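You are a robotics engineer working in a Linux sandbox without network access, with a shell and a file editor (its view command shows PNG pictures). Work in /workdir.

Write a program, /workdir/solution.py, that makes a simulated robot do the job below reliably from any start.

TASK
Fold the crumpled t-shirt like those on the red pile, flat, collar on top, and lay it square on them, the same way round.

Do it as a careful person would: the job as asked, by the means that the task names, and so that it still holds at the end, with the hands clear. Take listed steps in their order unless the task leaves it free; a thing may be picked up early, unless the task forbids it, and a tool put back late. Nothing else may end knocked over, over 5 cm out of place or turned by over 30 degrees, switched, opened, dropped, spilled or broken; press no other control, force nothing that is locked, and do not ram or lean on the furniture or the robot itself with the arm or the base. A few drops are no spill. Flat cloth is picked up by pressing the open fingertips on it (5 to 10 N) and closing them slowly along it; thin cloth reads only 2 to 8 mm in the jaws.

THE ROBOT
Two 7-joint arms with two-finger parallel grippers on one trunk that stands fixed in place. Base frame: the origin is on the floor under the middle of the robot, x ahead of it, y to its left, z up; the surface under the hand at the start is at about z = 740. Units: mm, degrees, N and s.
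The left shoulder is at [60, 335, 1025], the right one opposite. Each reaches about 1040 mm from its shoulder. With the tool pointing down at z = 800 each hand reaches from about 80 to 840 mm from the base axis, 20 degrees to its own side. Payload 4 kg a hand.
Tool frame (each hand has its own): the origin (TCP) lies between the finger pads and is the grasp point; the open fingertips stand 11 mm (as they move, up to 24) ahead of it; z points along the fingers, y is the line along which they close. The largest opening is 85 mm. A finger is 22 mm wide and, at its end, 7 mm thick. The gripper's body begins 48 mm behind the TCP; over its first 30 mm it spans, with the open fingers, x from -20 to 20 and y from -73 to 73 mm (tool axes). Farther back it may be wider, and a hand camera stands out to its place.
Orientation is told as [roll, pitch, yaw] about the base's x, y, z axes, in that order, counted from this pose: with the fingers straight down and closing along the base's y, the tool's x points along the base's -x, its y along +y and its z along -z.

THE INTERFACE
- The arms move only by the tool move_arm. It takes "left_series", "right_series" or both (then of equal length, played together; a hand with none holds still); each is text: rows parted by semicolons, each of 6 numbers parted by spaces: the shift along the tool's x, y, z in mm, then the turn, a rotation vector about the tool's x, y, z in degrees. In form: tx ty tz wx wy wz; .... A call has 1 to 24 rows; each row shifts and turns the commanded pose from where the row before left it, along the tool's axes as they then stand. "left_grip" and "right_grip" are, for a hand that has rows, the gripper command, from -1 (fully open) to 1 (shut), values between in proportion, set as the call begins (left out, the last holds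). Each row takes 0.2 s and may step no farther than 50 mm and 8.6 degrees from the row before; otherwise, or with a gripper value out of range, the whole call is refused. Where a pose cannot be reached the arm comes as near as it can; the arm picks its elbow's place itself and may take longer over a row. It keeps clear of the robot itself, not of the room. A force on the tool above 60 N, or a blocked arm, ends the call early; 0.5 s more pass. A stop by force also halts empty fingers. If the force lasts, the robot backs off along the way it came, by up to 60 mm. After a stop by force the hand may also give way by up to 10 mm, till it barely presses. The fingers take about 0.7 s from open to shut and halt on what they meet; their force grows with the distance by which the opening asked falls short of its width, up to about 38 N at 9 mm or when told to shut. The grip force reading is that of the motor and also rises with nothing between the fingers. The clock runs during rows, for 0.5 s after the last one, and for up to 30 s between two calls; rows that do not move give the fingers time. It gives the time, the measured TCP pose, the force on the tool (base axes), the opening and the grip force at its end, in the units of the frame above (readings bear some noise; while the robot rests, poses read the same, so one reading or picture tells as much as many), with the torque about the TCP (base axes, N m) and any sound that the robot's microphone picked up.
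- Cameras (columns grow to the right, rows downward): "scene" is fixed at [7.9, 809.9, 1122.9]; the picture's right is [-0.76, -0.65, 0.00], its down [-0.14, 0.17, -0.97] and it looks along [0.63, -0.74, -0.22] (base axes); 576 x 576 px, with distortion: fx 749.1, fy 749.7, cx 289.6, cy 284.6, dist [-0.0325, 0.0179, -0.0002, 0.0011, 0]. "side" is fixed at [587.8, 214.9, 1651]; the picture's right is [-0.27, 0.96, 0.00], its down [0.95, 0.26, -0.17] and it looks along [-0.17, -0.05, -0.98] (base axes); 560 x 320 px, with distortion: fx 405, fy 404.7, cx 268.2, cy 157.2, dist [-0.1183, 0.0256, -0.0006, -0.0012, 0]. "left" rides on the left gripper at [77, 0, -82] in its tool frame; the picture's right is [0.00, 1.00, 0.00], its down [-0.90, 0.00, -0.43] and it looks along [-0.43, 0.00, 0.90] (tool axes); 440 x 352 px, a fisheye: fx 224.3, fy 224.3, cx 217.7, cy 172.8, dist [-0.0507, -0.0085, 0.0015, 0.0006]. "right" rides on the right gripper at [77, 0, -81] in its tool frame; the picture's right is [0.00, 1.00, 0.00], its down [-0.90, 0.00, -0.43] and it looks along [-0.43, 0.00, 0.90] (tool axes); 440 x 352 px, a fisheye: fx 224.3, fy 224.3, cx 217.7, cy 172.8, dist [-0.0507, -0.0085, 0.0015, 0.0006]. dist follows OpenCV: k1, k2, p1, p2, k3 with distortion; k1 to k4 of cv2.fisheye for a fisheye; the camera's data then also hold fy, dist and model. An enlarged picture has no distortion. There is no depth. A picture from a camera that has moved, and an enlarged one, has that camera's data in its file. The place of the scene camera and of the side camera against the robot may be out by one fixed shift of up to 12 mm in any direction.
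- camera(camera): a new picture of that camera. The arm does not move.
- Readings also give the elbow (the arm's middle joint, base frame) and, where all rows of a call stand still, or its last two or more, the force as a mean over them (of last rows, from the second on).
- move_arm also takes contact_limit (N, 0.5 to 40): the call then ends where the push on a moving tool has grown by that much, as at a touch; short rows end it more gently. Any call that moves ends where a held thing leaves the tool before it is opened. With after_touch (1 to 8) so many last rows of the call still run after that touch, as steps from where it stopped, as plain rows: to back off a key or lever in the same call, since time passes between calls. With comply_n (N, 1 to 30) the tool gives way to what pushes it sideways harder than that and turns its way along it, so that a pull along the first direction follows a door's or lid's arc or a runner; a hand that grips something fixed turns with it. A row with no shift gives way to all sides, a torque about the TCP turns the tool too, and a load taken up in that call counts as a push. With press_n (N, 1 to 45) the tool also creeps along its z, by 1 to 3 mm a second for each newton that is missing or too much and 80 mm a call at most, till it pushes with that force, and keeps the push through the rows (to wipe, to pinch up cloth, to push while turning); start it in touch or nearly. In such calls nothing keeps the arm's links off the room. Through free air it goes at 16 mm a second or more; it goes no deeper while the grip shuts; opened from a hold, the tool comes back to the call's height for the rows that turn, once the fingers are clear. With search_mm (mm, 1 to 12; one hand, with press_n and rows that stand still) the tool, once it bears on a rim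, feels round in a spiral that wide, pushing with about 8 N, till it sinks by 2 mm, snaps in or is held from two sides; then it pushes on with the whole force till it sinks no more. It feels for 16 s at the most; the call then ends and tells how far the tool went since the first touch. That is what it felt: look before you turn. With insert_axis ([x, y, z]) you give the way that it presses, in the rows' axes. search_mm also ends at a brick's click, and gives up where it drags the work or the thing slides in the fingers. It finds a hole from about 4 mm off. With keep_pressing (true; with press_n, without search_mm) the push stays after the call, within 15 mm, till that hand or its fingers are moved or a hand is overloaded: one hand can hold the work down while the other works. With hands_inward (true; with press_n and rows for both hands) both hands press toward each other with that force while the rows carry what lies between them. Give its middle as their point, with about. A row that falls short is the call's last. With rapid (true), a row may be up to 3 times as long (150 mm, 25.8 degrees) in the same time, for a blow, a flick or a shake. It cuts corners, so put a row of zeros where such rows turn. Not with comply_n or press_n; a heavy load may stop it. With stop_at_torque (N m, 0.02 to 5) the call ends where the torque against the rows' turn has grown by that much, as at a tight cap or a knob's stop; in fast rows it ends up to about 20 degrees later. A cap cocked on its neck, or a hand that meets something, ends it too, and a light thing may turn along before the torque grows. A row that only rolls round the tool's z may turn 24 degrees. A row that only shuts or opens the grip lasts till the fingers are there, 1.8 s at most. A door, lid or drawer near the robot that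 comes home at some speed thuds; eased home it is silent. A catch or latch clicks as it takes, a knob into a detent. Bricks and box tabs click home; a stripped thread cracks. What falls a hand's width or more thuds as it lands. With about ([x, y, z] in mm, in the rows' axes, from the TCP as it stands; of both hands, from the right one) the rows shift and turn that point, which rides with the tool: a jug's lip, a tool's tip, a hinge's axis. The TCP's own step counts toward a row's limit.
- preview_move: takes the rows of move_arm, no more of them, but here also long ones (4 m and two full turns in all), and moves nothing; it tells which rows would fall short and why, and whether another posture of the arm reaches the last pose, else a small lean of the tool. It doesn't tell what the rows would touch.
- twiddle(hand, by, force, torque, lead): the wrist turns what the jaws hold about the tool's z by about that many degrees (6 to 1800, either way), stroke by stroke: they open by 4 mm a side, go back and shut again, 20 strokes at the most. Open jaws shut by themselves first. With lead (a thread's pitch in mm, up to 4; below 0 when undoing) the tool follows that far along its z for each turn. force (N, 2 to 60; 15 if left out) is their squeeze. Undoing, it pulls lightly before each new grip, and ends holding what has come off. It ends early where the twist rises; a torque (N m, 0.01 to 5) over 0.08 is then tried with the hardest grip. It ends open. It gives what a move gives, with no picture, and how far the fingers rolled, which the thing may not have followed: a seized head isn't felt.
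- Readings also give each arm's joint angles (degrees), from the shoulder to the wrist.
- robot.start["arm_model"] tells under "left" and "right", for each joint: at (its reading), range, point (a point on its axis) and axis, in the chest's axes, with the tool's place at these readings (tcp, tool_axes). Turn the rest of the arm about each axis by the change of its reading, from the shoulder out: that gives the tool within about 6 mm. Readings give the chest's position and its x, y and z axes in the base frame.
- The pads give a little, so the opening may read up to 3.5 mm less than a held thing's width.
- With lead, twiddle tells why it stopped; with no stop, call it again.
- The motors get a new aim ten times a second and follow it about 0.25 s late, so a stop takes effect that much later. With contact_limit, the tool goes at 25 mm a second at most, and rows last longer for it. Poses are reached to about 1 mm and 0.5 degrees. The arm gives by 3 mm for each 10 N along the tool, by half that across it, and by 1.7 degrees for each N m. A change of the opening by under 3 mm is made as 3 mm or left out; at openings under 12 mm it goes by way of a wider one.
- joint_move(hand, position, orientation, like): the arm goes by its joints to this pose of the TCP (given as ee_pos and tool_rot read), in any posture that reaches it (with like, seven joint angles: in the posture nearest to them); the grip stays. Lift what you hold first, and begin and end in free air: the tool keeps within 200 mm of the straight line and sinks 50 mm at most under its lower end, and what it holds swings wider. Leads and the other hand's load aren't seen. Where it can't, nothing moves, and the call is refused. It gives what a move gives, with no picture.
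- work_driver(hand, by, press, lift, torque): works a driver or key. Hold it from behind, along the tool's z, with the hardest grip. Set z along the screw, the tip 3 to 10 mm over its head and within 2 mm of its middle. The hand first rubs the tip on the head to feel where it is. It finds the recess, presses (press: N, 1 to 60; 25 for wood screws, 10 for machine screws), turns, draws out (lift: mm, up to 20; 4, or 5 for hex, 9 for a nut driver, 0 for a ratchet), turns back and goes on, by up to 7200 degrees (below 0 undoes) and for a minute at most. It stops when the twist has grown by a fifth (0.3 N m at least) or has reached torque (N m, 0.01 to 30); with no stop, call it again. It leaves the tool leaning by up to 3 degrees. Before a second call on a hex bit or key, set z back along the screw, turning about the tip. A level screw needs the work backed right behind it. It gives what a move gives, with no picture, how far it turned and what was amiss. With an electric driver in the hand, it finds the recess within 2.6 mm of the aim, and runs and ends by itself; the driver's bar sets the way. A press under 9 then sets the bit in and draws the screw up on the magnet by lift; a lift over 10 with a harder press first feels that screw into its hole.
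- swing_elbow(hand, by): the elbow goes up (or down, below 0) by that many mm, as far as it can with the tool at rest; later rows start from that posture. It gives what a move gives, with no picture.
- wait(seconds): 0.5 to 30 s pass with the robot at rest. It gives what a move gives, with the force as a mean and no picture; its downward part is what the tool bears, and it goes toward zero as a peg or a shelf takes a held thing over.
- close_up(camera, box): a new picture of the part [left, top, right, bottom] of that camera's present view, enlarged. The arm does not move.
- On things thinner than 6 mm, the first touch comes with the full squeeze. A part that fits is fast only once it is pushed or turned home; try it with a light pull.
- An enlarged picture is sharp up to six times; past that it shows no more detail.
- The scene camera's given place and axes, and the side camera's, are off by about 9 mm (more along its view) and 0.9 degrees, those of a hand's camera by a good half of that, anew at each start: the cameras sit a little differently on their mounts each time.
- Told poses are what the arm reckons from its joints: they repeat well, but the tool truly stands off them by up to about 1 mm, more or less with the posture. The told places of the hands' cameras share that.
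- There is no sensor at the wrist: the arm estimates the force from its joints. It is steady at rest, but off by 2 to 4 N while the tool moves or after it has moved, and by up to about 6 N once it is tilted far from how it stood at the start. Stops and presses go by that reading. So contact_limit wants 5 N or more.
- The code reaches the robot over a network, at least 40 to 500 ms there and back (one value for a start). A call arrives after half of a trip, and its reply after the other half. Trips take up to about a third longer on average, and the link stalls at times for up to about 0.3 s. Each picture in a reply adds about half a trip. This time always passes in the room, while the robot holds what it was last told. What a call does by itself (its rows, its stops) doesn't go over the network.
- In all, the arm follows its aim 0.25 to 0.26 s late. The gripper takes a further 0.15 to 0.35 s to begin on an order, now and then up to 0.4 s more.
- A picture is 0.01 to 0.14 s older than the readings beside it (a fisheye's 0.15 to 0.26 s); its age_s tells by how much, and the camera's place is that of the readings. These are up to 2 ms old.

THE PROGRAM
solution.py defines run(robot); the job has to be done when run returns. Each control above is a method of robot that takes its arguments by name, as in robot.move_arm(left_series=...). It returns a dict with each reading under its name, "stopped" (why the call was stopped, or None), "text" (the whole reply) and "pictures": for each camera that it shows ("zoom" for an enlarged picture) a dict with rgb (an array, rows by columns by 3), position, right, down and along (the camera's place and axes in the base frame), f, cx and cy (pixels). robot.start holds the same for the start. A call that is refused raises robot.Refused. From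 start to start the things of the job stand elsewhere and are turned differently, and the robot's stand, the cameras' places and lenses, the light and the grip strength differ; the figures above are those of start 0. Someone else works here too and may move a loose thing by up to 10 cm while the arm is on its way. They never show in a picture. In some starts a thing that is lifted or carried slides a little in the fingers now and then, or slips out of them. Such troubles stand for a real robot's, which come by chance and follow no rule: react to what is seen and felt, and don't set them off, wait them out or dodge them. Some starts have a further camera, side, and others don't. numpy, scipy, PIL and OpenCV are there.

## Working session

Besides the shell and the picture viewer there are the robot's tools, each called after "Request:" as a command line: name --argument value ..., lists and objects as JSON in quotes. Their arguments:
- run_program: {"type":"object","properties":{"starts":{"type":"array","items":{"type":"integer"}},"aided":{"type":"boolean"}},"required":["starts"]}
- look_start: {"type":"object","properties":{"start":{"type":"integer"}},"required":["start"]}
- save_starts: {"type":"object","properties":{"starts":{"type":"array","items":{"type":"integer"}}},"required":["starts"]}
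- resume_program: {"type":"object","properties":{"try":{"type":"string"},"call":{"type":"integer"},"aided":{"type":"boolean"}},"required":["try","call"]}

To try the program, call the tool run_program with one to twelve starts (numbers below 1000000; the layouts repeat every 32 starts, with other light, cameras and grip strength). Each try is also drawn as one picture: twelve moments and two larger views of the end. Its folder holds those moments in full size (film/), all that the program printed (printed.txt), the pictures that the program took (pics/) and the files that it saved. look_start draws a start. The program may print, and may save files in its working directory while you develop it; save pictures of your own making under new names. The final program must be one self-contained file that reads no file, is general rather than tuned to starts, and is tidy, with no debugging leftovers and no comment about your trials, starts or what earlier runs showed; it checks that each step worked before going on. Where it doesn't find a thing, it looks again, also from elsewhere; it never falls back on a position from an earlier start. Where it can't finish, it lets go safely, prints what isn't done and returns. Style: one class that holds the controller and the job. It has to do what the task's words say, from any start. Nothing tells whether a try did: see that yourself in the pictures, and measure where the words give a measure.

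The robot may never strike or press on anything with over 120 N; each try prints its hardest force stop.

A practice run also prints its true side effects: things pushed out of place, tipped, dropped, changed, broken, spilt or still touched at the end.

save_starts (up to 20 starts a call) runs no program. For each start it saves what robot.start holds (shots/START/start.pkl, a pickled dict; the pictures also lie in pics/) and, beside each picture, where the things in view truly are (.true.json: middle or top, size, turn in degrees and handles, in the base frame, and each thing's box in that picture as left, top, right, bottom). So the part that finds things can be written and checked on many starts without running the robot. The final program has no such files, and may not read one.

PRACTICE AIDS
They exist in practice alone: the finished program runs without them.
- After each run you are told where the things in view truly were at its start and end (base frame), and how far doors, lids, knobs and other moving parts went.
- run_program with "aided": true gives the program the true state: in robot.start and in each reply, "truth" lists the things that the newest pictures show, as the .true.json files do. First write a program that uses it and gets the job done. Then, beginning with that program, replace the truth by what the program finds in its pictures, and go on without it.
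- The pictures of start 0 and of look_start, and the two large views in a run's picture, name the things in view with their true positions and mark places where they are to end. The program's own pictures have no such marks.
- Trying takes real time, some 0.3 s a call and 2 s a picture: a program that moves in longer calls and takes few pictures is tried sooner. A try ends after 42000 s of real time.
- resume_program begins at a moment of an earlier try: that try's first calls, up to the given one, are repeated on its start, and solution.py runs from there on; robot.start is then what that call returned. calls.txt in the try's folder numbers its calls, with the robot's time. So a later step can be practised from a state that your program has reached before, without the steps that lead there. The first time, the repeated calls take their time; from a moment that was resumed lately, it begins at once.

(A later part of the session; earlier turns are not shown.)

```bash
cd /workdir; wc -l dev/src/*.py; cat dev/src/a_head.py
```

```text
  234 dev/src/a_head.py
  245 dev/src/b_see.py
  403 dev/src/c_ctl.py
  202 dev/src/d_job.py
  257 dev/src/e_job.py
   10 dev/src/f_run.py
   93 dev/src/y_dev.py
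 1444 total
"""Folds a crumpled t-shirt like those on the pile and lays it square on them.

The shirt is hung up and laid out again until it lies flat with its print up. Then both sides
and the lower half are tucked under, and the packet, if it is neat, is laid on the pile.

A hand pose is six numbers: the place of the fingertips, then yaw (the side that the hand's
camera is on), pitch (about the closing line) and roll, in degrees. A frame is a place on the
table and a heading; its coordinates run to the left of that heading and back against it.
"""
import itertools
from contextlib import suppress

import cv2
import numpy as np
from scipy import ndimage, optimize
from scipy.spatial.transform import Rotation

HANDS = ("left", "right")
OTHER = {"left": "right", "right": "left"}
SIDE = {"left": 1, "right": -1}
TABLE = 740.0
MOST_PINCHES = 60


# Plane geometry

def unit(degrees):
    a = np.radians(degrees)
    return np.stack([np.cos(a), np.sin(a)], -1)


def heading(v):
    return np.degrees(np.arctan2(v[..., 1], v[..., 0]))


def wrap(degrees, period=360):
    return (degrees + period / 2) % period - period / 2


def length(v):
    return np.linalg.norm(v, axis=-1)


def place(frame, points):
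    """A frame's coordinates as places on the table."""
    points = np.asarray(points, float)
    return frame[..., :2] + points[..., :1] * unit(frame[..., 2] + 90) - points[..., 1:2] * unit(frame[..., 2])


def within(frame, points):
    """Places on the table in a frame's coordinates."""
    return (points - frame[:2]) @ np.stack([unit(frame[2] + 90), -unit(frame[2])], -1)


def alike(frames, frame):
    return (length(frames[:, :2] - frame[:2]) < 70) & (np.abs(wrap(frames[:, 2] - frame[2])) < 15)


def box_distance(points, low, high):
    """The distance of points from a box, negative inside it."""
    beyond = np.maximum(low - points, points - high)
    return length(np.maximum(beyond, 0)) + np.minimum(beyond.max(-1), 0)


def mirrored(half):
    half = np.array(half, float)
    return np.vstack([half, np.c_[-half[::-1, 0], half[::-1, 1:]]])


def resample(polygon, spacing):
    ring = np.vstack([polygon, polygon[:1]])
    run = np.r_[0, np.cumsum(length(np.diff(ring, axis=0)))]
    at = np.linspace(0, run[-1], int(run[-1] / spacing), endpoint=False)
    return np.stack([np.interp(at, run, ring[:, k]) for k in (0, 1)], -1)


# The arms

SHOULDER = {"left": np.array([60.0, 335.0, 1025.0]), "right": np.array([60.0, -335.0, 1025.0])}
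UPPER_ARM, FOREARM, HAND_LENGTH, FINGERTIP = 420.0, 315.0, 309.5, 24.0
# Balls that cover a hand, the fingers last: place in the tool's axes, and radius.
HAND_BALLS = np.array([(0, 0, -245, 46), (0, 0, -185, 46), (0, 0, -130, 44), (0, 35, -70, 32),
                       (0, -35, -70, 32), (77, 0, -90, 28), (58, 22, -175, 26),
                       (58, -22, -175, 26), (0, 0, -10, 22)], float)
RADII = np.r_[55, 62, 68, 62, 56, 52, 50, HAND_BALLS[:, 3]]
MOST_STRAIN = 4
# The degrees by which yaw, pitch and roll may readily differ at each pose of a lay, and from
# one pose to the next. A hand that turns in the plane of the cloth it holds twists a fold open.
NEAT_GIVE = np.array([(20, 40, 10), (12, 40, 0), (25, 40, 30), (25, 50, 40), (25, 50, 40), (20, 40, 30),
                      (15, 30, 15), (30, 40, 40)], float)
LOOSE_GIVE = np.array([(30, 40, 10), (25, 40, 0), (50, 40, 30)] + [(90, 50, 50)] * 3 + [(90, 35, 30), (90, 40, 40)], float)
LOOSE_DRIFT, FOLD_DRIFT = (30, 18, 30), (2, 2, 30)


def tip_offset(axes):
    """From the TCP to the point under the fingertips that is level with their lowest edge."""
    offset = FINGERTIP * axes[..., 2]
    offset[..., 2] -= 11 * np.abs(axes[..., 2, 0]) + 4 * np.abs(axes[..., 2, 1])
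    return offset


def tool_frame(pose):
    """The TCP and the tool's axes (as columns) of one hand pose or of many."""
    pose = np.asarray(pose, float)
    angles = pose[..., [3, 5, 4]].reshape(-1, 3) * [1, 1, -1]
    axes = Rotation.from_euler("ZXY", angles, degrees=True).as_matrix() * [1, -1, -1]
    axes = axes.reshape(pose.shape[:-1] + (3, 3))
    return pose[..., :3] - tip_offset(axes), axes


def arm_model(hand, pose, clearance):
    """Ball centres along an arm, and by how far it is past its own limits and the room's."""
    tcp, axes = tool_frame(pose)
    shoulder = SHOULDER[hand]
    wrist = tcp - HAND_LENGTH * axes[..., 2]
    reach = length(wrist - shoulder)
    out = (wrist - shoulder) / reach[..., None]
    span = np.clip(reach, 200, UPPER_ARM + FOREARM - 2)[..., None]
    along = (UPPER_ARM ** 2 - FOREARM ** 2 + span ** 2) / (2 * span)
    up = np.array([0, 0, 1.0]) - out * out[..., 2:]
    elbow = shoulder + along * out + np.sqrt(UPPER_ARM ** 2 - along ** 2) * up / length(up)[..., None]
    links = [shoulder + t * (elbow - shoulder) for t in (0.35, 0.7, 1)]
    links += [elbow + t * (wrist - elbow) for t in (0.25, 0.5, 0.75, 1)]
    palm = tcp[..., None, :] + HAND_BALLS[:, :3] @ np.swapaxes(axes, -1, -2)
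    forearm = (wrist - elbow) / length(wrist - elbow)[..., None]
    bend = np.degrees(np.arccos(np.clip((forearm * axes[..., 2]).sum(-1), -1, 1)))
    twist = np.abs(wrap(pose[..., 3] - heading(pose[..., :2] - shoulder[:2])))
    lean = np.degrees(np.arccos(np.clip(-axes[..., 2, 2], -1, 1)))
    balls = np.concatenate([np.stack(links, -2), palm], -2)
    crowded = (RADII + 10 - clearance(balls))[..., :-1].max(-1)
    excess = np.stack([(reach - 720) / 2, (300 - reach) / 4, (bend - 106) / 1.5,
                       (twist - 140) / 4, (lean - 65) / 5, crowded / 1.2], -1)
    return balls, np.maximum(excess, 0)


def strain(poses, clearance):
    """By how far both arms are past their limits or too near each other, at each pose."""
    (left, a), (right, b) = (arm_model(hand, poses[hand], clearance) for hand in HANDS)
    square = ((left ** 2).sum(-1)[..., :, None] + (right ** 2).sum(-1)[..., None, :]
              - 2 * left @ np.swapaxes(right, -1, -2))
    gap = np.sqrt(np.maximum(square, 1)) - RADII[:, None] - RADII
    return np.concatenate([a, b, np.maximum(25 - gap.min(-1), 0) / 4], -1)


def ease(wanted, give, drift, clearance, rounds=12):
    """Turns the hands as little as needed for both arms to follow their tracks.

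    wanted and give hold, for each hand, poses and the degrees by which each angle may
    readily differ; drift is how much of that may come about between two poses. Returns the
    poses, the cost of the changes and the strain that is left.
    """
    base = np.stack([wanted[hand] for hand in HANDS])
    base[..., 3] = np.unwrap(base[..., 3], period=360)
    scale = np.stack([give[hand] for hand in HANDS])
    free = np.flatnonzero(scale > 0)

    def poses_at(x):
        change = np.zeros((len(x), scale.size))
        change[:, free] = x
        change = change.reshape((-1,) + scale.shape) * scale
        return base + np.concatenate([0 * change, change], -1), change

    def strain_along(poses):
        between = [poses[:, :, :-1] + t * np.diff(poses, axis=2) for t in (1 / 3, 2 / 3)]
        return strain(dict(zip(HANDS, np.swapaxes(np.concatenate([poses] + between, 2), 0, 1))), clearance)

    def residuals(x):
        poses, change = poses_at(x)
        parts = x, np.diff(change, axis=2) / drift, strain_along(poses)
        return np.hstack([part.reshape(len(x), -1) for part in parts])

    x = np.zeros(len(free))
    for _ in range(rounds):
        r = residuals(x + np.vstack([0 * x, 1e-3 * np.eye(len(x))]))
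        jacobian = (r[1:] - r[0]).T / 1e-3
        step = -np.linalg.solve(jacobian.T @ jacobian, jacobian.T @ r[0])
        tries = x + np.array([0, 0.05, 0.15, 0.35, 0.65, 1])[:, None] * step
        costs = (residuals(tries) ** 2).sum(1)
        x = tries[costs.argmin()]
        if costs.min() > 0.995 * costs[0]:
            break
    poses = poses_at(x[None])[0]
    return dict(zip(HANDS, poses[0])), float(costs.min()), float(strain_along(poses).max())


def turned_round(track):
    """The same track with the hand's camera on the other side."""
    return np.asarray(track, float) * [1, 1, 1, 1, -1, -1] + [0, 0, 0, 180, 0, 0]


def effort_table(heights, yaws):
    """How hard places are to reach, by their distance from the shoulder, height and the hand's yaw."""
    far, high, yaw, lean = np.meshgrid(np.arange(0, 1400, 20), heights, yaws, np.arange(-47, 70, 5), indexing="ij")
    poses = np.stack([60 + far, 335 + 0 * far, TABLE + high, yaw, lean, 0 * far], -1).astype(float)
    excess = arm_model("left", poses, lambda points: points[..., 2] - TABLE)[1]
    return np.minimum((lean / 30) ** 2 + (excess ** 2).sum(-1) / 4, 300).min(-1).squeeze()


CARRY_EFFORT, PINCH_EFFORT = effort_table(np.arange(0, 640, 20), [0]), effort_table([0], np.arange(0, 91, 10))


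def effort(tips, yaws=None):
    """A quick estimate of how hard it is to have the given hands at these places and heights.

    With yaws, they are to pinch there, and so can lean in one direction only.
    """
    total = 0
    for hand, tip in tips.items():
        arm = tip[..., :2] - SHOULDER[hand][:2]
        table, index = CARRY_EFFORT, tip[..., 2] / 20
        if yaws is not None:
            table, index = PINCH_EFFORT, np.abs(wrap(yaws[hand] - heading(arm), 180)) / 10
        total += ndimage.map_coordinates(table, [length(arm) / 20, index], order=1, mode="nearest")
        if OTHER[hand] in tips:
            other = tips[OTHER[hand]][..., :2] - SHOULDER[hand][:2]
            beside = SIDE[hand] * (other[..., 0] * arm[..., 1] - other[..., 1] * arm[..., 0]) / length(arm)
            before = np.clip((length(arm) - length(other)) / 150, 0, 1)
            total += (before * np.maximum(150 + 0.1 * tip[..., 2] - beside, 0) / 35) ** 2
    return total


def shared_effort(frames, points, yaw=None):
    """The effort of two points of each frame, for both ways to share them out; yaw is the frame's own."""
    tips = np.swapaxes(raised(frames, points), 0, 1)
    yaws = None if yaw is None else dict.fromkeys(HANDS, frames[:, 2] + yaw)
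    return np.array([effort(dict(zip(order, tips)), yaws) for order in (HANDS, HANDS[::-1])])


def raised(frames, points):
    """Points given as two frame coordinates and a height, in each of many frames."""
    points = np.asarray(points, float)
    flat = place(frames[:, None], points)
    return np.dstack([flat, np.broadcast_to(points[:, 2], flat.shape[:2])])
```

```bash
cd /workdir; cat dev/src/c_ctl.py
```

```text
class Trouble(Exception):
    """A step didn't go as planned."""


class OutOfReach(Trouble):
    """The arms can't follow a plan."""


class OutOfTries(Exception):
    """The shirt has been handled so often that going on is of no use."""


class ShirtFolder:
    """The controller of both arms, and the job."""

    def __init__(self, robot):
        self.robot = robot
        self.state = dict(robot.start)
        self.mounts = {hand: np.zeros(6) for hand in HANDS}
        self.edges = np.array([[150.0, -350.0], [950.0, 450.0]])
        self.pile, self.pile_size, self.pile_top = None, None, TABLE + 36
        self.shirt_place, self.shirt_length, self.held = None, SHIRT_LENGTH, None
        self.pinches, self.last_lay, self.shunned = 0, np.zeros(3), []
        self.random = np.random.default_rng(0)

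    # The room

    @property
    def pile_middle(self):
        return place(self.pile, (0, self.pile_size[1] / 2))

    def pile_distance(self, points):
        """The distance of places on the table from the pile, negative on it."""
        half, depth = self.pile_size[0] / 2 + 8, self.pile_size[1] + 8
        return box_distance(within(self.pile, points), np.array([-half, -8]), np.array([half, depth]))

    def table_margin(self, points):
        return -box_distance(points, *self.edges)

    def clearance(self, points):
        """The distance of points from the table, the pile and what may stand round the table."""
        x, y, z = np.moveaxis(points, -1, 0)
        (_, right), (far, left) = self.edges
        free = np.minimum.reduce([z - TABLE, far - x, left + 220 - y, y - right + 220])
        if self.pile is None:
            return free
        return np.minimum(free, np.hypot(np.maximum(self.pile_distance(points[..., :2]), 0),
                                         np.maximum(z - self.pile_top - 6, 0)))

    # Moving the arms

    def call(self, control, **arguments):
        try:
            reply = getattr(self.robot, control)(**arguments)
        except self.robot.Refused as refusal:
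            raise Trouble(f"{control} was refused: {refusal}") from None
        self.state.update(reply)
        return reply

    def axes(self, hand):
        return Rotation.from_euler("xyz", self.state[hand + "_tool_rot"], degrees=True).as_matrix() * [-1, 1, -1]

    def pose(self, hand):
        axes = self.axes(hand)
        yaw, roll, pitch = Rotation.from_matrix(axes * [1, -1, -1]).as_euler("ZXY", degrees=True)
        return np.r_[self.state[hand + "_ee_pos"] + tip_offset(axes), yaw, -pitch, roll]

    def holds(self, hand):
        return 0.7 < self.state[hand + "_width"] < 18

    def rows_for(self, tracks, step, turn):
        """The poses, row by row, that take the hands along their tracks together."""
        stops = {}
        for hand, track in tracks.items():
            stops[hand] = np.vstack([self.pose(hand), track])
            out = heading(stops[hand][:, :2] - SHOULDER[hand][:2])
            stops[hand][:, 3] = out + wrap(stops[hand][:, 3] - out)
        stops = np.stack(list(stops.values()), 1)
        rows = []
        for a, b in zip(stops, stops[1:]):
            for count in itertools.count(1):
                poses = np.linspace(a, b, count + 1)
                tcp, axes = tool_frame(poses)
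                cosine = ((axes[1:] * axes[:-1]).sum((-1, -2)) - 1) / 2
                if length(np.diff(tcp, axis=0)).max() <= step and cosine.min() >= np.cos(np.radians(turn)):
                    break
            rows += list(poses[1:])
        return dict(zip(tracks, np.swapaxes(rows, 0, 1)))

    def series(self, rows):
        """These poses as the steps that move_arm takes."""
        arguments = {}
        for hand, poses in rows.items():
            tcp, axes = tool_frame(np.vstack([self.pose(hand), poses]))
            back = np.swapaxes(axes[:-1], 1, 2)
            shifts = (back @ np.diff(tcp, axis=0)[..., None])[..., 0]
            turns = Rotation.from_matrix(back @ axes[1:]).as_rotvec(degrees=True)
            arguments[hand + "_series"] = ";".join(" ".join(f"{v:.3f}" for v in row) for row in np.hstack([shifts, turns]))
        return arguments

    def rehearse(self, tracks):
        """Makes sure that the arms, as they stand, can follow these tracks."""
        for step in (150, 250, 500):
            rows = self.rows_for(tracks, step, step / 6)
            if len(next(iter(rows.values()))) <= 24:
                break
        if "fall short" in self.call("preview_move", **self.series(rows))["text"]:
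            raise OutOfReach("the arms would fall short")

    def move(self, tracks, step=45, opening=None, rest=0, **options):
        """Takes the hands through their poses. Returns whether a touch (contact_limit) ended it."""
        if step > 50:
            options["rapid"] = True
        if opening is not None:
            options.update({hand + "_grip": 1 - 2 * opening / 85 for hand in tracks})
        holders = [hand for hand in tracks if opening is None and self.holds(hand)]
        while True:
            rows = self.rows_for(tracks, step, 22 if step > 50 else 7.5)
            rows = {hand: np.vstack([poses] + [poses[-1:]] * rest) for hand, poses in rows.items()}
            part = {hand: poses[:24] for hand, poses in rows.items()}
            stopped = self.call("move_arm", **self.series(part), **options)["stopped"]
            if not all(map(self.holds, holders)):
                raise Trouble("the cloth slipped from the fingers")
            if stopped and "contact_limit" in options and "as was asked" in stopped:
                return True
            if stopped:
                raise Trouble(f"the arm {stopped}")
            for hand, poses in part.items():
                if length(self.pose(hand)[:3] - poses[-1, :3]) > 16:
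                    raise OutOfReach(f"the {hand} hand fell short")
            tracks, rest = {hand: poses[24:] for hand, poses in rows.items()}, 0
            if not len(next(iter(tracks.values()))):
                return False

    def grip(self, hands, opening):
        self.call("move_arm", **{hand + "_series": "0 0 0 0 0 0" for hand in hands},
                  **{hand + "_grip": 1 - 2 * opening / 85 for hand in hands})

    def parked(self, hand):
        y = np.clip(SIDE[hand] * 620, self.edges[0, 1] - 80, self.edges[1, 1] + 80)
        return np.array([430, y, TABLE + 280, SIDE[hand] * 30, 0, 0], float)

    def eased(self, tracks, give, drift=LOOSE_DRIFT):
        """Tracks turned as far as reach and clearance demand, their cost and the strain left.

        A hand without a track is taken to be parked.
        """
        count = len(next(iter(tracks.values())))
        wanted = {hand: np.array(tracks.get(hand, [self.parked(hand)] * count), float) for hand in HANDS}
        gives = {hand: np.broadcast_to(give, (count, 3)) * float(hand in tracks) for hand in HANDS}
        poses, cost, left = ease(wanted, gives, drift, self.clearance)
        return {hand: poses[hand] for hand in tracks}, cost, left

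    def best_plan(self, tracks, give, drift=LOOSE_DRIFT):
        """Like eased, with each hand's camera on the side that suits the arms best."""
        plans = [(None, np.inf, np.inf)]
        for flips in itertools.product((False, True), repeat=len(tracks)):
            wanted = {hand: turned_round(track) if flip else np.array(track, float)
                      for (hand, track), flip in zip(tracks.items(), flips)}
            twist = [np.abs(wrap(w[:, 3] - heading(w[:, :2] - SHOULDER[hand][:2]))).max()
                     for hand, w in wanted.items()]
            if max(twist) < 170:
                poses, cost, left = self.eased(wanted, give, drift)
                plans.append((poses, cost + sum(twist) / 200, left))
        return min(plans, key=lambda plan: plan[1])

    def fold_plan(self, tracks, give):
        """The best plan for the tracks of a fold, whichever hand takes which, its cost and its strain."""
        return min((self.best_plan(dict(zip(order, tracks)), give, FOLD_DRIFT)
                    for order in itertools.permutations(HANDS, len(tracks))), key=lambda plan: plan[1])

    def travel(self, goals, **options):
        """A quick move through free air; a hand without a goal is parked."""
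        goals = {hand: goals.get(hand, self.parked(hand)) for hand in HANDS}
        tracks = self.rows_for({hand: [pose] for hand, pose in goals.items()}, 250, 50)
        count = len(tracks["left"])
        tracks = self.eased(tracks, np.full((count, 3), 25.0))[0]
        self.move(tracks, step=135, **options)

    def bearing(self, hand, pose):
        return heading(pose[:2] - SHOULDER[hand][:2])

    def wound_up(self, hand):
        """Whether an arm's first joint has turned far away from its hand, and so toward its stop."""
        return abs(self.state[hand + "_joint angles"][0] + SIDE[hand] * self.bearing(hand, self.pose(hand))) > 70

    def unwind(self, hand, pose):
        """Takes an arm to a pose by its joints, into the posture with the elbow up."""
        tcp, axes = tool_frame(pose)
        turn = Rotation.from_matrix(axes * [-1, 1, -1]).as_euler("xyz", degrees=True)
        out = self.bearing(hand, pose)
        self.call("joint_move", hand=hand, position=tcp.tolist(), orientation=turn.tolist(),
                  like=[float(-SIDE[hand] * out), 10, 0, 80, 0, 80, float(SIDE[hand] * wrap(out - pose[3]))])

    def rise(self, hands):
        """Lifts those of these hands that are low."""
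        for hand in hands:
            if self.pose(hand)[2] < TABLE + 120:
                with suppress(Trouble):
                    self.move({hand: [np.r_[self.pose(hand)[:2], TABLE + 150, self.pose(hand)[3:]]]})

    def park(self):
        """Takes both hands aside, with the arms in their plain posture."""
        try:
            self.travel({})
        except OutOfReach:
            self.rise(HANDS)
        for hand in HANDS:
            if self.wound_up(hand) or length(self.pose(hand)[:3] - self.parked(hand)[:3]) > 40:
                self.unwind(hand, self.parked(hand))

    # Handling cloth. A plan holds each hand's poses: over the pinch, at the pinch, those that
    # carry the cloth, and one that leads away after it is let go.

    def touch_down(self, poses):
        """Lowers the hands to their poses, each of them stopping early where it meets something."""
        if self.move({hand: [pose] for hand, pose in poses.items()}, step=10, contact_limit=13):
            for hand, pose in poses.items():
                if len(poses) > 1 and self.state[hand + "_ft_force"][2] < 8:
                    self.touch_down({hand: pose})

    def approach(self, plan, opening):
        """Brings the open hands over their pinches, in postures from which the arms can follow the plan."""
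        self.park()
        with suppress(Trouble):
            higher = {hand: poses[:1] + [0, 0, 50, 0, 0, 0] for hand, poses in plan.items()}
            for hand, poses in self.eased(higher, 25)[0].items():
                self.unwind(hand, poses[0])
        self.travel({hand: poses[0] for hand, poses in plan.items()}, opening=opening)
        self.rehearse({hand: poses[1:-1] for hand, poses in plan.items()})

    def pinch(self, plan, opening, thickness=0):
        """Presses the open fingertips on the cloth and closes them; once more, deeper, if they get too little."""
        self.pinches += 1
        if self.pinches > MOST_PINCHES:
            raise OutOfTries("the shirt couldn't be folded")
        self.approach(plan, opening)
        again = list(plan)
        for deeper, rise in ((0, -36), (1.5, 20)):
            self.move({hand: [np.r_[plan[hand][1, :2], self.pose(hand)[2] + rise, plan[hand][1, 3:]]] for hand in again},
                      opening=opening)
            self.touch_down({hand: plan[hand][1] - [0, 0, deeper, 0, 0, 0] for hand in again})
            self.grip(again, 0)
            again = [hand for hand in plan if not self.holds(hand) or self.state[hand + "_width"] < thickness]
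            if not again or deeper and all(map(self.holds, plan)):
                return
            self.grip(again, opening)
        self.grip(plan, opening)
        raise Trouble("a pinch missed the cloth")

    def leave(self, poses):
        """Takes the open hands off the cloth."""
        try:
            self.move({hand: [pose] for hand, pose in poses.items()})
        except OutOfReach:
            self.rise(poses)

    def lay_down(self, tracks, step, release):
        """Follows the tracks, gently to their last pose but one, lets go there and leaves by the last."""
        self.move({hand: poses[:-2] for hand, poses in tracks.items()}, step=step)
        self.move({hand: poses[-2:-1] for hand, poses in tracks.items()}, contact_limit=15)
        self.grip(tracks, release)
        self.leave({hand: poses[-1] for hand, poses in tracks.items()})

    def smooth_down(self, tracks, forward):
        """Like lay_down, but the fingers open on the cloth and stroke it forward, which undoes their pleat."""
        def short_of_end(back, up):
            return {hand: np.r_[poses[-2, :2] - back * forward, TABLE + up, poses[-2, 3:]] for hand, poses in tracks.items()}

        self.move({hand: [*poses[:-3], short_of_end(85, 65)[hand], short_of_end(22, 24)[hand]]
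                   for hand, poses in tracks.items()}, step=49)
        self.touch_down(short_of_end(36, 1))
        self.grip(tracks, 44)
        self.move({hand: [pose] for hand, pose in short_of_end(6, -1.5).items()}, contact_limit=15)
        self.leave(short_of_end(6, 70))

    # Looking

    def picture(self, hand, box=None):
        """A picture from a hand's camera, or a part of it enlarged, with the camera's true place."""
        if box is None:
            picture = dict(self.call("camera", camera=hand)["pictures"][hand])
        else:
            picture = dict(self.call("close_up", camera=hand, box=box)["pictures"]["zoom"])
        axes, mount = self.axes(hand), self.mounts[hand]
        picture["position"] = picture["position"] + axes @ mount[:3]
        for axis in ("right", "down", "along"):
            picture[axis] = Rotation.from_rotvec(axes @ mount[3:], degrees=True).apply(picture[axis])
        return picture

    def look(self, centre, half, hand=None, turn=0):
        """Holds a hand over a place; returns its camera's whole picture and that place enlarged."""
        hand = hand or ("left" if centre[1] > 0 else "right")
        out = self.bearing(hand, centre)
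        back = max(45, length(centre - SHOULDER[hand][:2]) - 580)
        lean = np.degrees(np.arctan2(back - 45, 520)) * unit(turn)
        pose = np.r_[centre - back * unit(out), TABLE + 440, out + turn, 18 + lean[0], -lean[1]]
        try:
            self.travel({hand: pose}, opening=85, rest=2)
        except OutOfReach:
            self.park()
            self.travel({hand: pose}, opening=85, rest=2)
        whole = self.picture(hand)
        rim = project(whole, np.c_[centre + half * unit(np.arange(0, 360, 30)), np.full(12, TABLE)])
        size = whole["rgb"].shape[1::-1]
        box = np.r_[np.clip(rim.min(0), 0, size), np.clip(rim.max(0), 0, size)]
        return whole, self.picture(hand, [int(v) for v in box])

    def survey(self):
        """Finds the pile, the table's edges and, roughly, the shirt."""
        for hand in HANDS:
            self.unwind(hand, np.array([400, SIDE[hand] * 280, TABLE + 450, 0, 28, 0], float))
        self.call("wait", seconds=0.5)
        pictures = {hand: self.picture(hand) for hand in HANDS}
        elsewhere = (self.look(np.array([550.0, y]), 300)[0] for y in (-250, 250, 1, 550))
        for group in itertools.chain([pictures.values()], ([picture] for picture in elsewhere)):
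            fits = [fit for fit in (find_pile(top_view(picture, self.pile_top)) for picture in group) if fit]
            if fits:
                break
        else:
            raise Trouble("the pile wasn't found")
        self.pile, self.pile_size, _ = min(fits, key=lambda fit: fit[2])
        views, centre = {hand: top_view(picture, TABLE) for hand, picture in pictures.items()}, self.pile_middle
        ends = [find_edge([views[hand]], centre, 1, SIDE[hand], centre[0] + [-80, 250]) for hand in HANDS[::-1]]
        self.edges = np.c_[[find_edge(views.values(), centre, 0, sign, ends) for sign in (-1, 1)], ends]
        self.calibrate()
        self.shirt_place = self.shirt_hint(pictures.values())

    def calibrate(self):
        """Finds how the hands' cameras sit, and the pile's height, from views of its print."""
        for _ in range(3):
            self.measure_pile()
            near_pile = self.pile_distance(VIEW_POINTS) < 0
            sightings = []
            for hand, turn in itertools.product(HANDS, (-70, 0, 70)):
                picture = self.look(self.pile_middle, 170, hand, turn)[1]
                white = cloth_and_print(top_view(picture, self.pile_top))[1] & near_pile
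                if area(white) > 500:
                    sightings.append((hand, self.axes(hand), picture["position"], np.r_[middle(white), self.pile_top]))
            if len(sightings) > 4:
                mounts, point, misfit = mount_errors(sightings)
                if misfit < 2.5:
                    self.mounts, self.pile_top = mounts, point[2]
                    break
        self.pile_size = self.measure_pile()

    def measure_pile(self):
        """Brings the pile's frame up to date from straight above; returns its size."""
        for hand, half in ((None, 190), (None, 300), ("left", 300), ("right", 300)):
            fit = find_pile(top_view(self.look(self.pile_middle, half, hand)[1], self.pile_top), self.pile_middle)
            if fit:
                before, self.pile = self.pile_middle, fit[0]
                if length(self.pile_middle - before) < 40:
                    break
        if not fit:
            raise Trouble("the pile isn't to be seen")
        return fit[1]

    def pile_shadow(self, picture):
        """What the pile covers in a picture's top view of the table."""
        foot = place(self.pile, packet_outline(*self.pile_size))
        eye = picture["position"]
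        top = eye[:2] + (foot - eye[:2]) * (eye[2] - TABLE) / (eye[2] - self.pile_top)
        return grown(filled(cv2.convexHull(np.vstack([foot, top]).astype(np.float32))[:, 0]), 14)

    def loose_cloth(self, picture, height=3):
        """The largest piece of cloth beside the pile in a picture (or None), and the print in it."""
        cloth, white = cloth_and_print(top_view(picture, TABLE + height))
        cloth &= ~self.pile_shadow(picture) & (self.table_margin(VIEW_POINTS) > -100)
        parts = regions(ndimage.binary_opening(cloth, iterations=2), 6000)
        if not parts:
            return None, white
        shirt = regions(cloth & grown(parts[0], 10), 0)[0]
        return shirt, white & shirt

    def shirt_hint(self, pictures):
        """About where these pictures show the shirt, or None."""
        found = [mask for mask in (self.loose_cloth(picture)[0] for picture in pictures) if mask is not None]
        return middle(max(found, key=area)) if found else None

    def see_shirt(self, height=3):
        """The shirt's mask and its print in a top view, seen from straight above; empty if it isn't on the table."""
        elsewhere = [np.array([self.edges[0, 0] + 330, y]) for y in np.linspace(*self.edges[:, 1], 6)[1:-1]]
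        pile_checked = False
        for _ in range(10):
            if self.shirt_place is None and not elsewhere:
                break
            centre = elsewhere.pop(0) if self.shirt_place is None else self.shirt_place
            whole, enlarged = self.look(centre, 320)
            fit = find_pile(top_view(whole, self.pile_top), self.pile_middle)
            if not pile_checked and fit and length(place(fit[0], (0, fit[1][1] / 2)) - self.pile_middle) > 30:
                pile_checked = True
                with suppress(Trouble):
                    self.measure_pile()
            self.shirt_place = self.shirt_hint([whole])
            if self.shirt_place is not None and length(self.shirt_place - centre) < 110:
                shirt, white = self.loose_cloth(enlarged, height)
                if shirt is None or (grown(shirt, 5) & (top_view(enlarged, TABLE + height).max(-1) == 0)).any():
                    return self.loose_cloth(whole, height)
                return shirt, white
        return np.zeros((2,) + VIEW_SHAPE, bool)
```

```bash
cd /workdir; cat dev/src/e_job.py; cat dev/src/f_run.py
```

```text
    # Opening the shirt out

    def fitted(self, shirt, frame, lines):
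        """The shirt's frame, length and fold lines, and the errors along its body's outline."""
        def visible(points):
            return (self.table_margin(points) > 6) & (self.pile_distance(points) > 35)

        return fit_outline(shirt, frame, lines, visible)

    def fit_whole(self, shirt, white, hem, meant):
        """The frame of the shirt if it lies spread out (else None), and by how far it isn't flat with its print up."""
        guesses = [] if meant is None else [meant]
        if hem is not None:
            up = heading(hem[0] - hem[1]) - 90
            guesses.append(np.r_[hem.mean(0) + SHIRT_LENGTH * unit(up), up])
        fits = [fit for fit in (self.fitted(shirt, guess, {}) for guess in guesses) if np.percentile(fit[3], 70) < 16]
        if not fits:
            return None, np.inf
        frame, self.shirt_length, _, errors = min(fits, key=lambda fit: fit[3].mean())
        aside = abs(within(frame, middle(white))[0]) if area(white) > 2000 else np.inf
        return frame, max(np.percentile(errors, 90), aside, (SHIRT_LENGTH - self.shirt_length) / 2)

    def sharpest_tip(self, shirt):
        edge = contour(self.pinchable(shirt))
        tips = np.c_[edge, np.full(len(edge), 100)]
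        reach = np.minimum(*(effort({hand: tips}) for hand in HANDS))
        score = corners(edge)[1] + 0.4 * length(edge - middle(shirt)) - 8 * reach - 100 * (self.pile_distance(edge) < 35)
        return edge[score.argmax()]

    def far_tips(self, shirt):
        """The tip that hung lowest from the line last held, and the tip farthest from that."""
        edge = contour(self.pinchable(shirt))
        depth = length(edge[:, None] - np.linspace(*self.held, 12)).min(-1)
        sharp = 0.25 * corners(edge)[1]
        first = edge[(depth + sharp).argmax()]
        return first, edge[(length(edge - first) + sharp).argmax()]

    def outer_tips(self, shirt, frame):
        """The two tips that reach out farthest to the sides, well away from the hem: the sleeves."""
        edge = contour(self.pinchable(shirt))
        across, down = within(frame, edge).T
        return [edge[(side * across - 0.5 * np.maximum(down, SLEEVE_TIP[1])).argmax()] for side in (1, -1)]

    def any_spot(self, shirt):
        spots = VIEW_POINTS[self.pinchable(shirt)]
        return spots[self.random.integers(len(spots))]

    def open_out(self):
        """Works on the shirt till it lies flat with its print up; returns its frame.

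        Hung from any point, its lowest point is a corner. Hung from two corners in turn, it soon
        hangs from its sleeves, which frees the hem; hung from the hem, it frees the collar.
        """
        meant, steps, setbacks = None, [], 0
        while setbacks < 6:
            shirt, white = self.see_shirt()
            step, hem, frame = "take back", None, None
            if area(self.pinchable(shirt)) > 12000:
                hem = find_hem(shirt, meant)
                frame, misfit = self.fit_whole(shirt, white, hem, meant)
                flat_lays = steps.count("hem") + steps.count("shoulders")
                if flat_lays and misfit < 8 + 2 * flat_lays:
                    if self.fold_cost(frame)[1] <= MOST_STRAIN:
                        return frame
                    self.shunned.append(self.last_lay)
                step = "draw out" if setbacks >= 3 or flat_lays >= 8 else self.next_step(steps, shirt, white, hem, frame)
            elif setbacks >= 2:
                raise OutOfTries("the shirt is out of sight or out of reach")
            steps = [] if step in ("take back", "draw out") else steps + [step]
            try:
                meant, setbacks = self.take_step(step, shirt, hem, meant if frame is None else frame, setbacks), 0
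            except Trouble as trouble:
                setbacks += 1
                if self.recover(trouble):
                    meant, steps = None, []
        raise Trouble("the shirt couldn't be laid flat")

    def next_step(self, steps, shirt, white, hem, frame):
        """What to do with the shirt as it lies, after these steps since it was last drawn out."""
        if frame is not None and area(white) < 400:
            return "turn over"
        if hem is not None and steps[-1:] != ["hem"] and (frame is not None or len(steps) < 12):
            return "hem"
        if frame is not None:
            return "shoulders"
        patience = 6 if area(shirt) > 72000 else 4
        return "spread" if self.held is not None and steps.count("spread") < patience else "draw out"

    def take_step(self, step, shirt, hem, frame, setbacks):
        """Handles the shirt, which lies about in that frame if one is known. Returns the frame meant for it, or None."""
        if step == "hem":
            return self.lay_flat(shirt, hem, by_hem=True)
        if step == "shoulders":
            return self.lay_flat(shirt, self.nearest_tips(shirt, place(frame, mirrored([SHOULDER_SEAM]))), by_hem=False)
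        if step == "turn over":
            return self.turn_over(shirt, frame)
        if step == "spread":
            self.spread(shirt, self.far_tips(shirt) if frame is None else self.outer_tips(shirt, frame))
        elif step == "draw out":
            tip = (self.any_spot(shirt) if setbacks >= 2 else
                   self.sharpest_tip(shirt) if self.held is None else self.far_tips(shirt)[0])
            self.draw_out(find_pinch(self.pinchable(shirt), tip))
        else:
            self.take_back()
        return None

    def recover(self, trouble):
        """Frees the hands after a step that failed. Returns whether cloth was laid down."""
        if isinstance(trouble, OutOfReach):
            self.shunned.append(self.last_lay)
        return self.let_go()

    def let_go(self):
        """Frees and parks both hands, laying down what they hold. Returns whether they held cloth."""
        holder = min(filter(self.holds, HANDS), default=None,
                     key=lambda hand: length(self.pose(hand)[:2] - SHOULDER[hand][:2]))
        self.grip([hand for hand in HANDS if hand != holder], 45)
        self.rise(HANDS)
        if holder:
            with suppress(Trouble):
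                self.unwind(OTHER[holder], self.parked(OTHER[holder]))
            self.put_down(holder)
        with suppress(Trouble):
            self.park()
        return holder is not None

    def put_down(self, hand):
        """Lays the shirt that hangs from this hand out as a strip, or else lowers it on a free place."""
        spots = np.linspace(self.edges[0] + 250, (self.edges[0, 0] + 250, self.edges[1, 1] - 250), 30)
        spot = spots[(np.abs(spots[:, 1] - SIDE[hand] * 280) + 9 * np.maximum(170 - self.pile_distance(spots), 0)).argmin()]
        high, low = self.eased({hand: [(*spot, TABLE + up, self.bearing(hand, spot), 0, 0) for up in (470, 60)]}, 40)[0][hand]
        self.held, self.shirt_place = None, spot
        with suppress(Trouble):
            self.unwind(hand, high)
            self.draw_out({hand: high[[0, 1, 3]]}, in_hand=True)
        if self.holds(hand):
            with suppress(Trouble):
                self.travel({hand: low})
        self.grip([hand], 45)
        self.rise([hand])

    # Folding

    taper, half_opening, stack_opening, stack_style = 4, 70, 55, 0

    def plan_tuck(self, frame, side, line, height):
        """A plan to lift the shirt along a line and lay it back so that the side beyond ends up under."""
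        path = [(0, 90, 0), (0, -0.5, 0), (-0.8 * height, height, 0), (-0.95 * height, height - 5, 0),
                (-65, 55, 20), (-15, 20, 30), (20, 6, 30), (10, 70, 15)]
        tracks = [[(*place(frame, (side * (line + wider + out), down)), TABLE + up, frame[2], 0, -side * roll)
                   for out, up, roll in path] for wider, down in ((-self.taper, 44), (self.taper, self.shirt_length - 17))]
        return self.fold_plan(tracks, [(14, 45, roll) for roll in (10, 0, 30, 30, 20, 20, 20, 40)])

    def plan_half(self, frame):
        """A plan to lift the strip across its middle and lay it back so that its lower half ends up under."""
        fold = self.pile_size[1] + 3
        path = [(0, 90, 0), (0, -1, 0), (-85, 125, 12), (-140, 205, 25), (-104, 197, 25), (-4, 150, 20),
                (76, 50, 20), (106, 8, 35), (130, 70, 25)]
        tracks = [[(*place(frame, (side * 58, fold + down)), TABLE + up, frame[2] + 90, 0, -lean) for down, up, lean in path]
                  for side in (1, -1)]
        return self.fold_plan(tracks, [(14, 35, roll) for roll in (10, 4, 30, 35, 35, 30, 25, 20, 40)])

    def plan_stack(self, frame, depth):
        """A plan to take the packet by the middle of its fold and draw it, collar last, over the pile."""
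        top, end = self.pile_top + 6, (self.pile_size[1] + depth) / 2 - 37
        goal = np.r_[self.pile[:2], frame[2] + wrap(self.pile[2] - frame[2])]
        path = [(frame, depth - 18, TABLE + 95, 20), (frame, depth - 18, TABLE + 6, 20), (frame, depth - 90, TABLE + 150, 10),
                (frame, depth - 150, top + 255, 10), (goal, -45, top + 250, 10), (goal, -45, top + 205, 10),
                (goal, end - 66, top + 50, 20), (goal, end - 33, top + 29, 28), (goal, end, top + 8, 35), (goal, end + 24, top + 60, 25)]
        if self.stack_style:
            path[-4:-1] = [(goal, end - 66, top + 60, 30), (goal, end + 2, top + 36, 50), (goal, end - 4, top + 8, 50)]
        track = [(*place(at, (0, down)), z, at[2] + 90, 0, -lean) for at, down, z, lean in path]
        return self.fold_plan([track], [(8, 30, roll) for roll in (15, 8, 30, 40, 40, 40, 25, 25, 15, 40)])

    def fold(self, plan, opening, thickness=0):
        """Carries out a plan from fold_plan."""
        tracks, _, left = plan
        if left > 2 * MOST_STRAIN:
            raise OutOfReach("the arms can't reach the fold")
        self.pinch(tracks, opening, thickness)
        self.held = None
        self.lay_down({hand: poses[2:] for hand, poses in tracks.items()}, 35, 24)

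    def fold_sides(self, frame):
        """Tucks both sides under; returns the frame in the middle of the strip that is left."""
        lines, half = {}, self.pile_size[0] / 2 - 1
        first = min((1, -1), key=lambda side: length(place(frame, (side * 150, 200)) - self.pile_middle))
        for side, height in ((first, 190), (-first, 165)):
            line = half - 1 - 0.5 * (lines[first] - half) if lines else half - 3
            self.fold(self.plan_tuck(frame, side, line, height), 30)
            shirt, white = self.see_shirt()
            if area(white) < 2000:
                raise Trouble("the print isn't on top after a tuck")
            frame, self.shirt_length, lines, errors = self.fitted(
                shirt, np.r_[place(frame, (side * 15, 0)), frame[2]], {**lines, side: line})
            if np.percentile(errors, 90) > 14 or abs(lines[side] - half) > 20:
                raise Trouble("a side didn't fold under neatly")
        return np.r_[place(frame, ((lines[1] - lines[-1]) / 2, 0)), frame[2]]

    def fold_in_half(self, strip):
        """Tucks the strip's lower half under; returns the packet's frame, its depth and its flaws."""
        self.fold(self.plan_half(strip), self.half_opening, 5.5)
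        self.shirt_place = place(strip, (0, 250))
        shirt, white = self.see_shirt(15)
        if area(white) < 2000:
            raise Trouble("the print isn't on top after the last fold")
        frame, size, _ = fit_packet(shirt, middle(shirt), [strip[2]])
        return frame, size[1], self.flaws(shirt, white, frame, size)

    def flaws(self, cloth, white, frame, size):
        """How far a packet, fitted with this frame and size, is off in each respect, as shares of what may pass."""
        edge, wanted = within(frame, contour(cloth)), self.pile_size + 6
        beyond = box_distance(edge, size * [-0.5, 0], size * [0.5, 1])
        missing = edge_distance(cloth)(place(frame, resample(packet_outline(*size), 6)))
        return {"its size is off": np.abs([size - wanted, np.ptp(edge, axis=0) - wanted - 4]).max() / 20,
                "a part sticks out": beyond.max() / 13,
                "it isn't square": missing.max() / 18,
                "its collar isn't in the middle": abs(within(frame, middle(white))[0]) / 14}

    def inspect(self):
        """The flaws of the shirt that lies on the pile."""
        picture = self.look(self.pile_middle, 230)[1]
        cloth = cloth_and_print(top_view(picture, self.pile_top + 15))[0]
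        white = cloth_and_print(top_view(picture, self.pile_top + 30))[1] & (self.pile_distance(VIEW_POINTS) < 0)
        if area(white) < 2000:
            return {"its print isn't on top": np.inf}
        stack = max(regions(cloth, 0), key=lambda part: area(part & grown(white, 20)))
        frame, size, _ = fit_packet(stack, self.pile_middle, [self.pile[2]])
        edge, reach = within(self.pile, contour(stack)) - [0, self.pile_size[1] / 2], self.pile_size / 2 + 3
        return {**self.flaws(stack, white, frame, size),
                "its edges are off": np.abs([edge.min(0) + reach, edge.max(0) - reach]).max() / 20,
                "it isn't in the middle": np.abs(within(self.pile, middle(white)) - PRINT_MIDDLE).max() / 18,
                "it lies askew": abs(wrap(frame[2] - self.pile[2])) / 7}

    def faults(self, flaws):
        """Those flaws that are too great, in words."""
        return ", ".join(flaw for flaw, share in flaws.items() if share > 1)

    def work(self):
        """Does the job, starting afresh where a step fails. Returns what is still amiss, or None."""
        self.survey()
        for _ in range(8):
            try:
                frame, depth, flaws = self.fold_in_half(self.fold_sides(self.open_out()))
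                last_try = self.pinches > MOST_PINCHES - 15
                if self.faults(flaws) and not last_try:
                    raise Trouble(self.faults(flaws))
                self.measure_pile()
                self.fold(self.plan_stack(frame, depth), self.stack_opening)
                self.shirt_place = None
                amiss = self.faults(self.inspect())
                if not amiss or last_try:
                    break
            except Trouble as trouble:
                amiss = str(trouble)
                self.recover(trouble)
        return amiss or None

def run(robot):
    folder = ShirtFolder(robot)
    try:
        amiss = folder.work()
    except (Trouble, OutOfTries) as trouble:
        amiss = str(trouble)
    with suppress(Trouble):
        folder.let_go()
    print(f"Not done: the shirt doesn't lie neatly on the pile ({amiss})." if amiss else "The shirt lies folded on the pile.")
```

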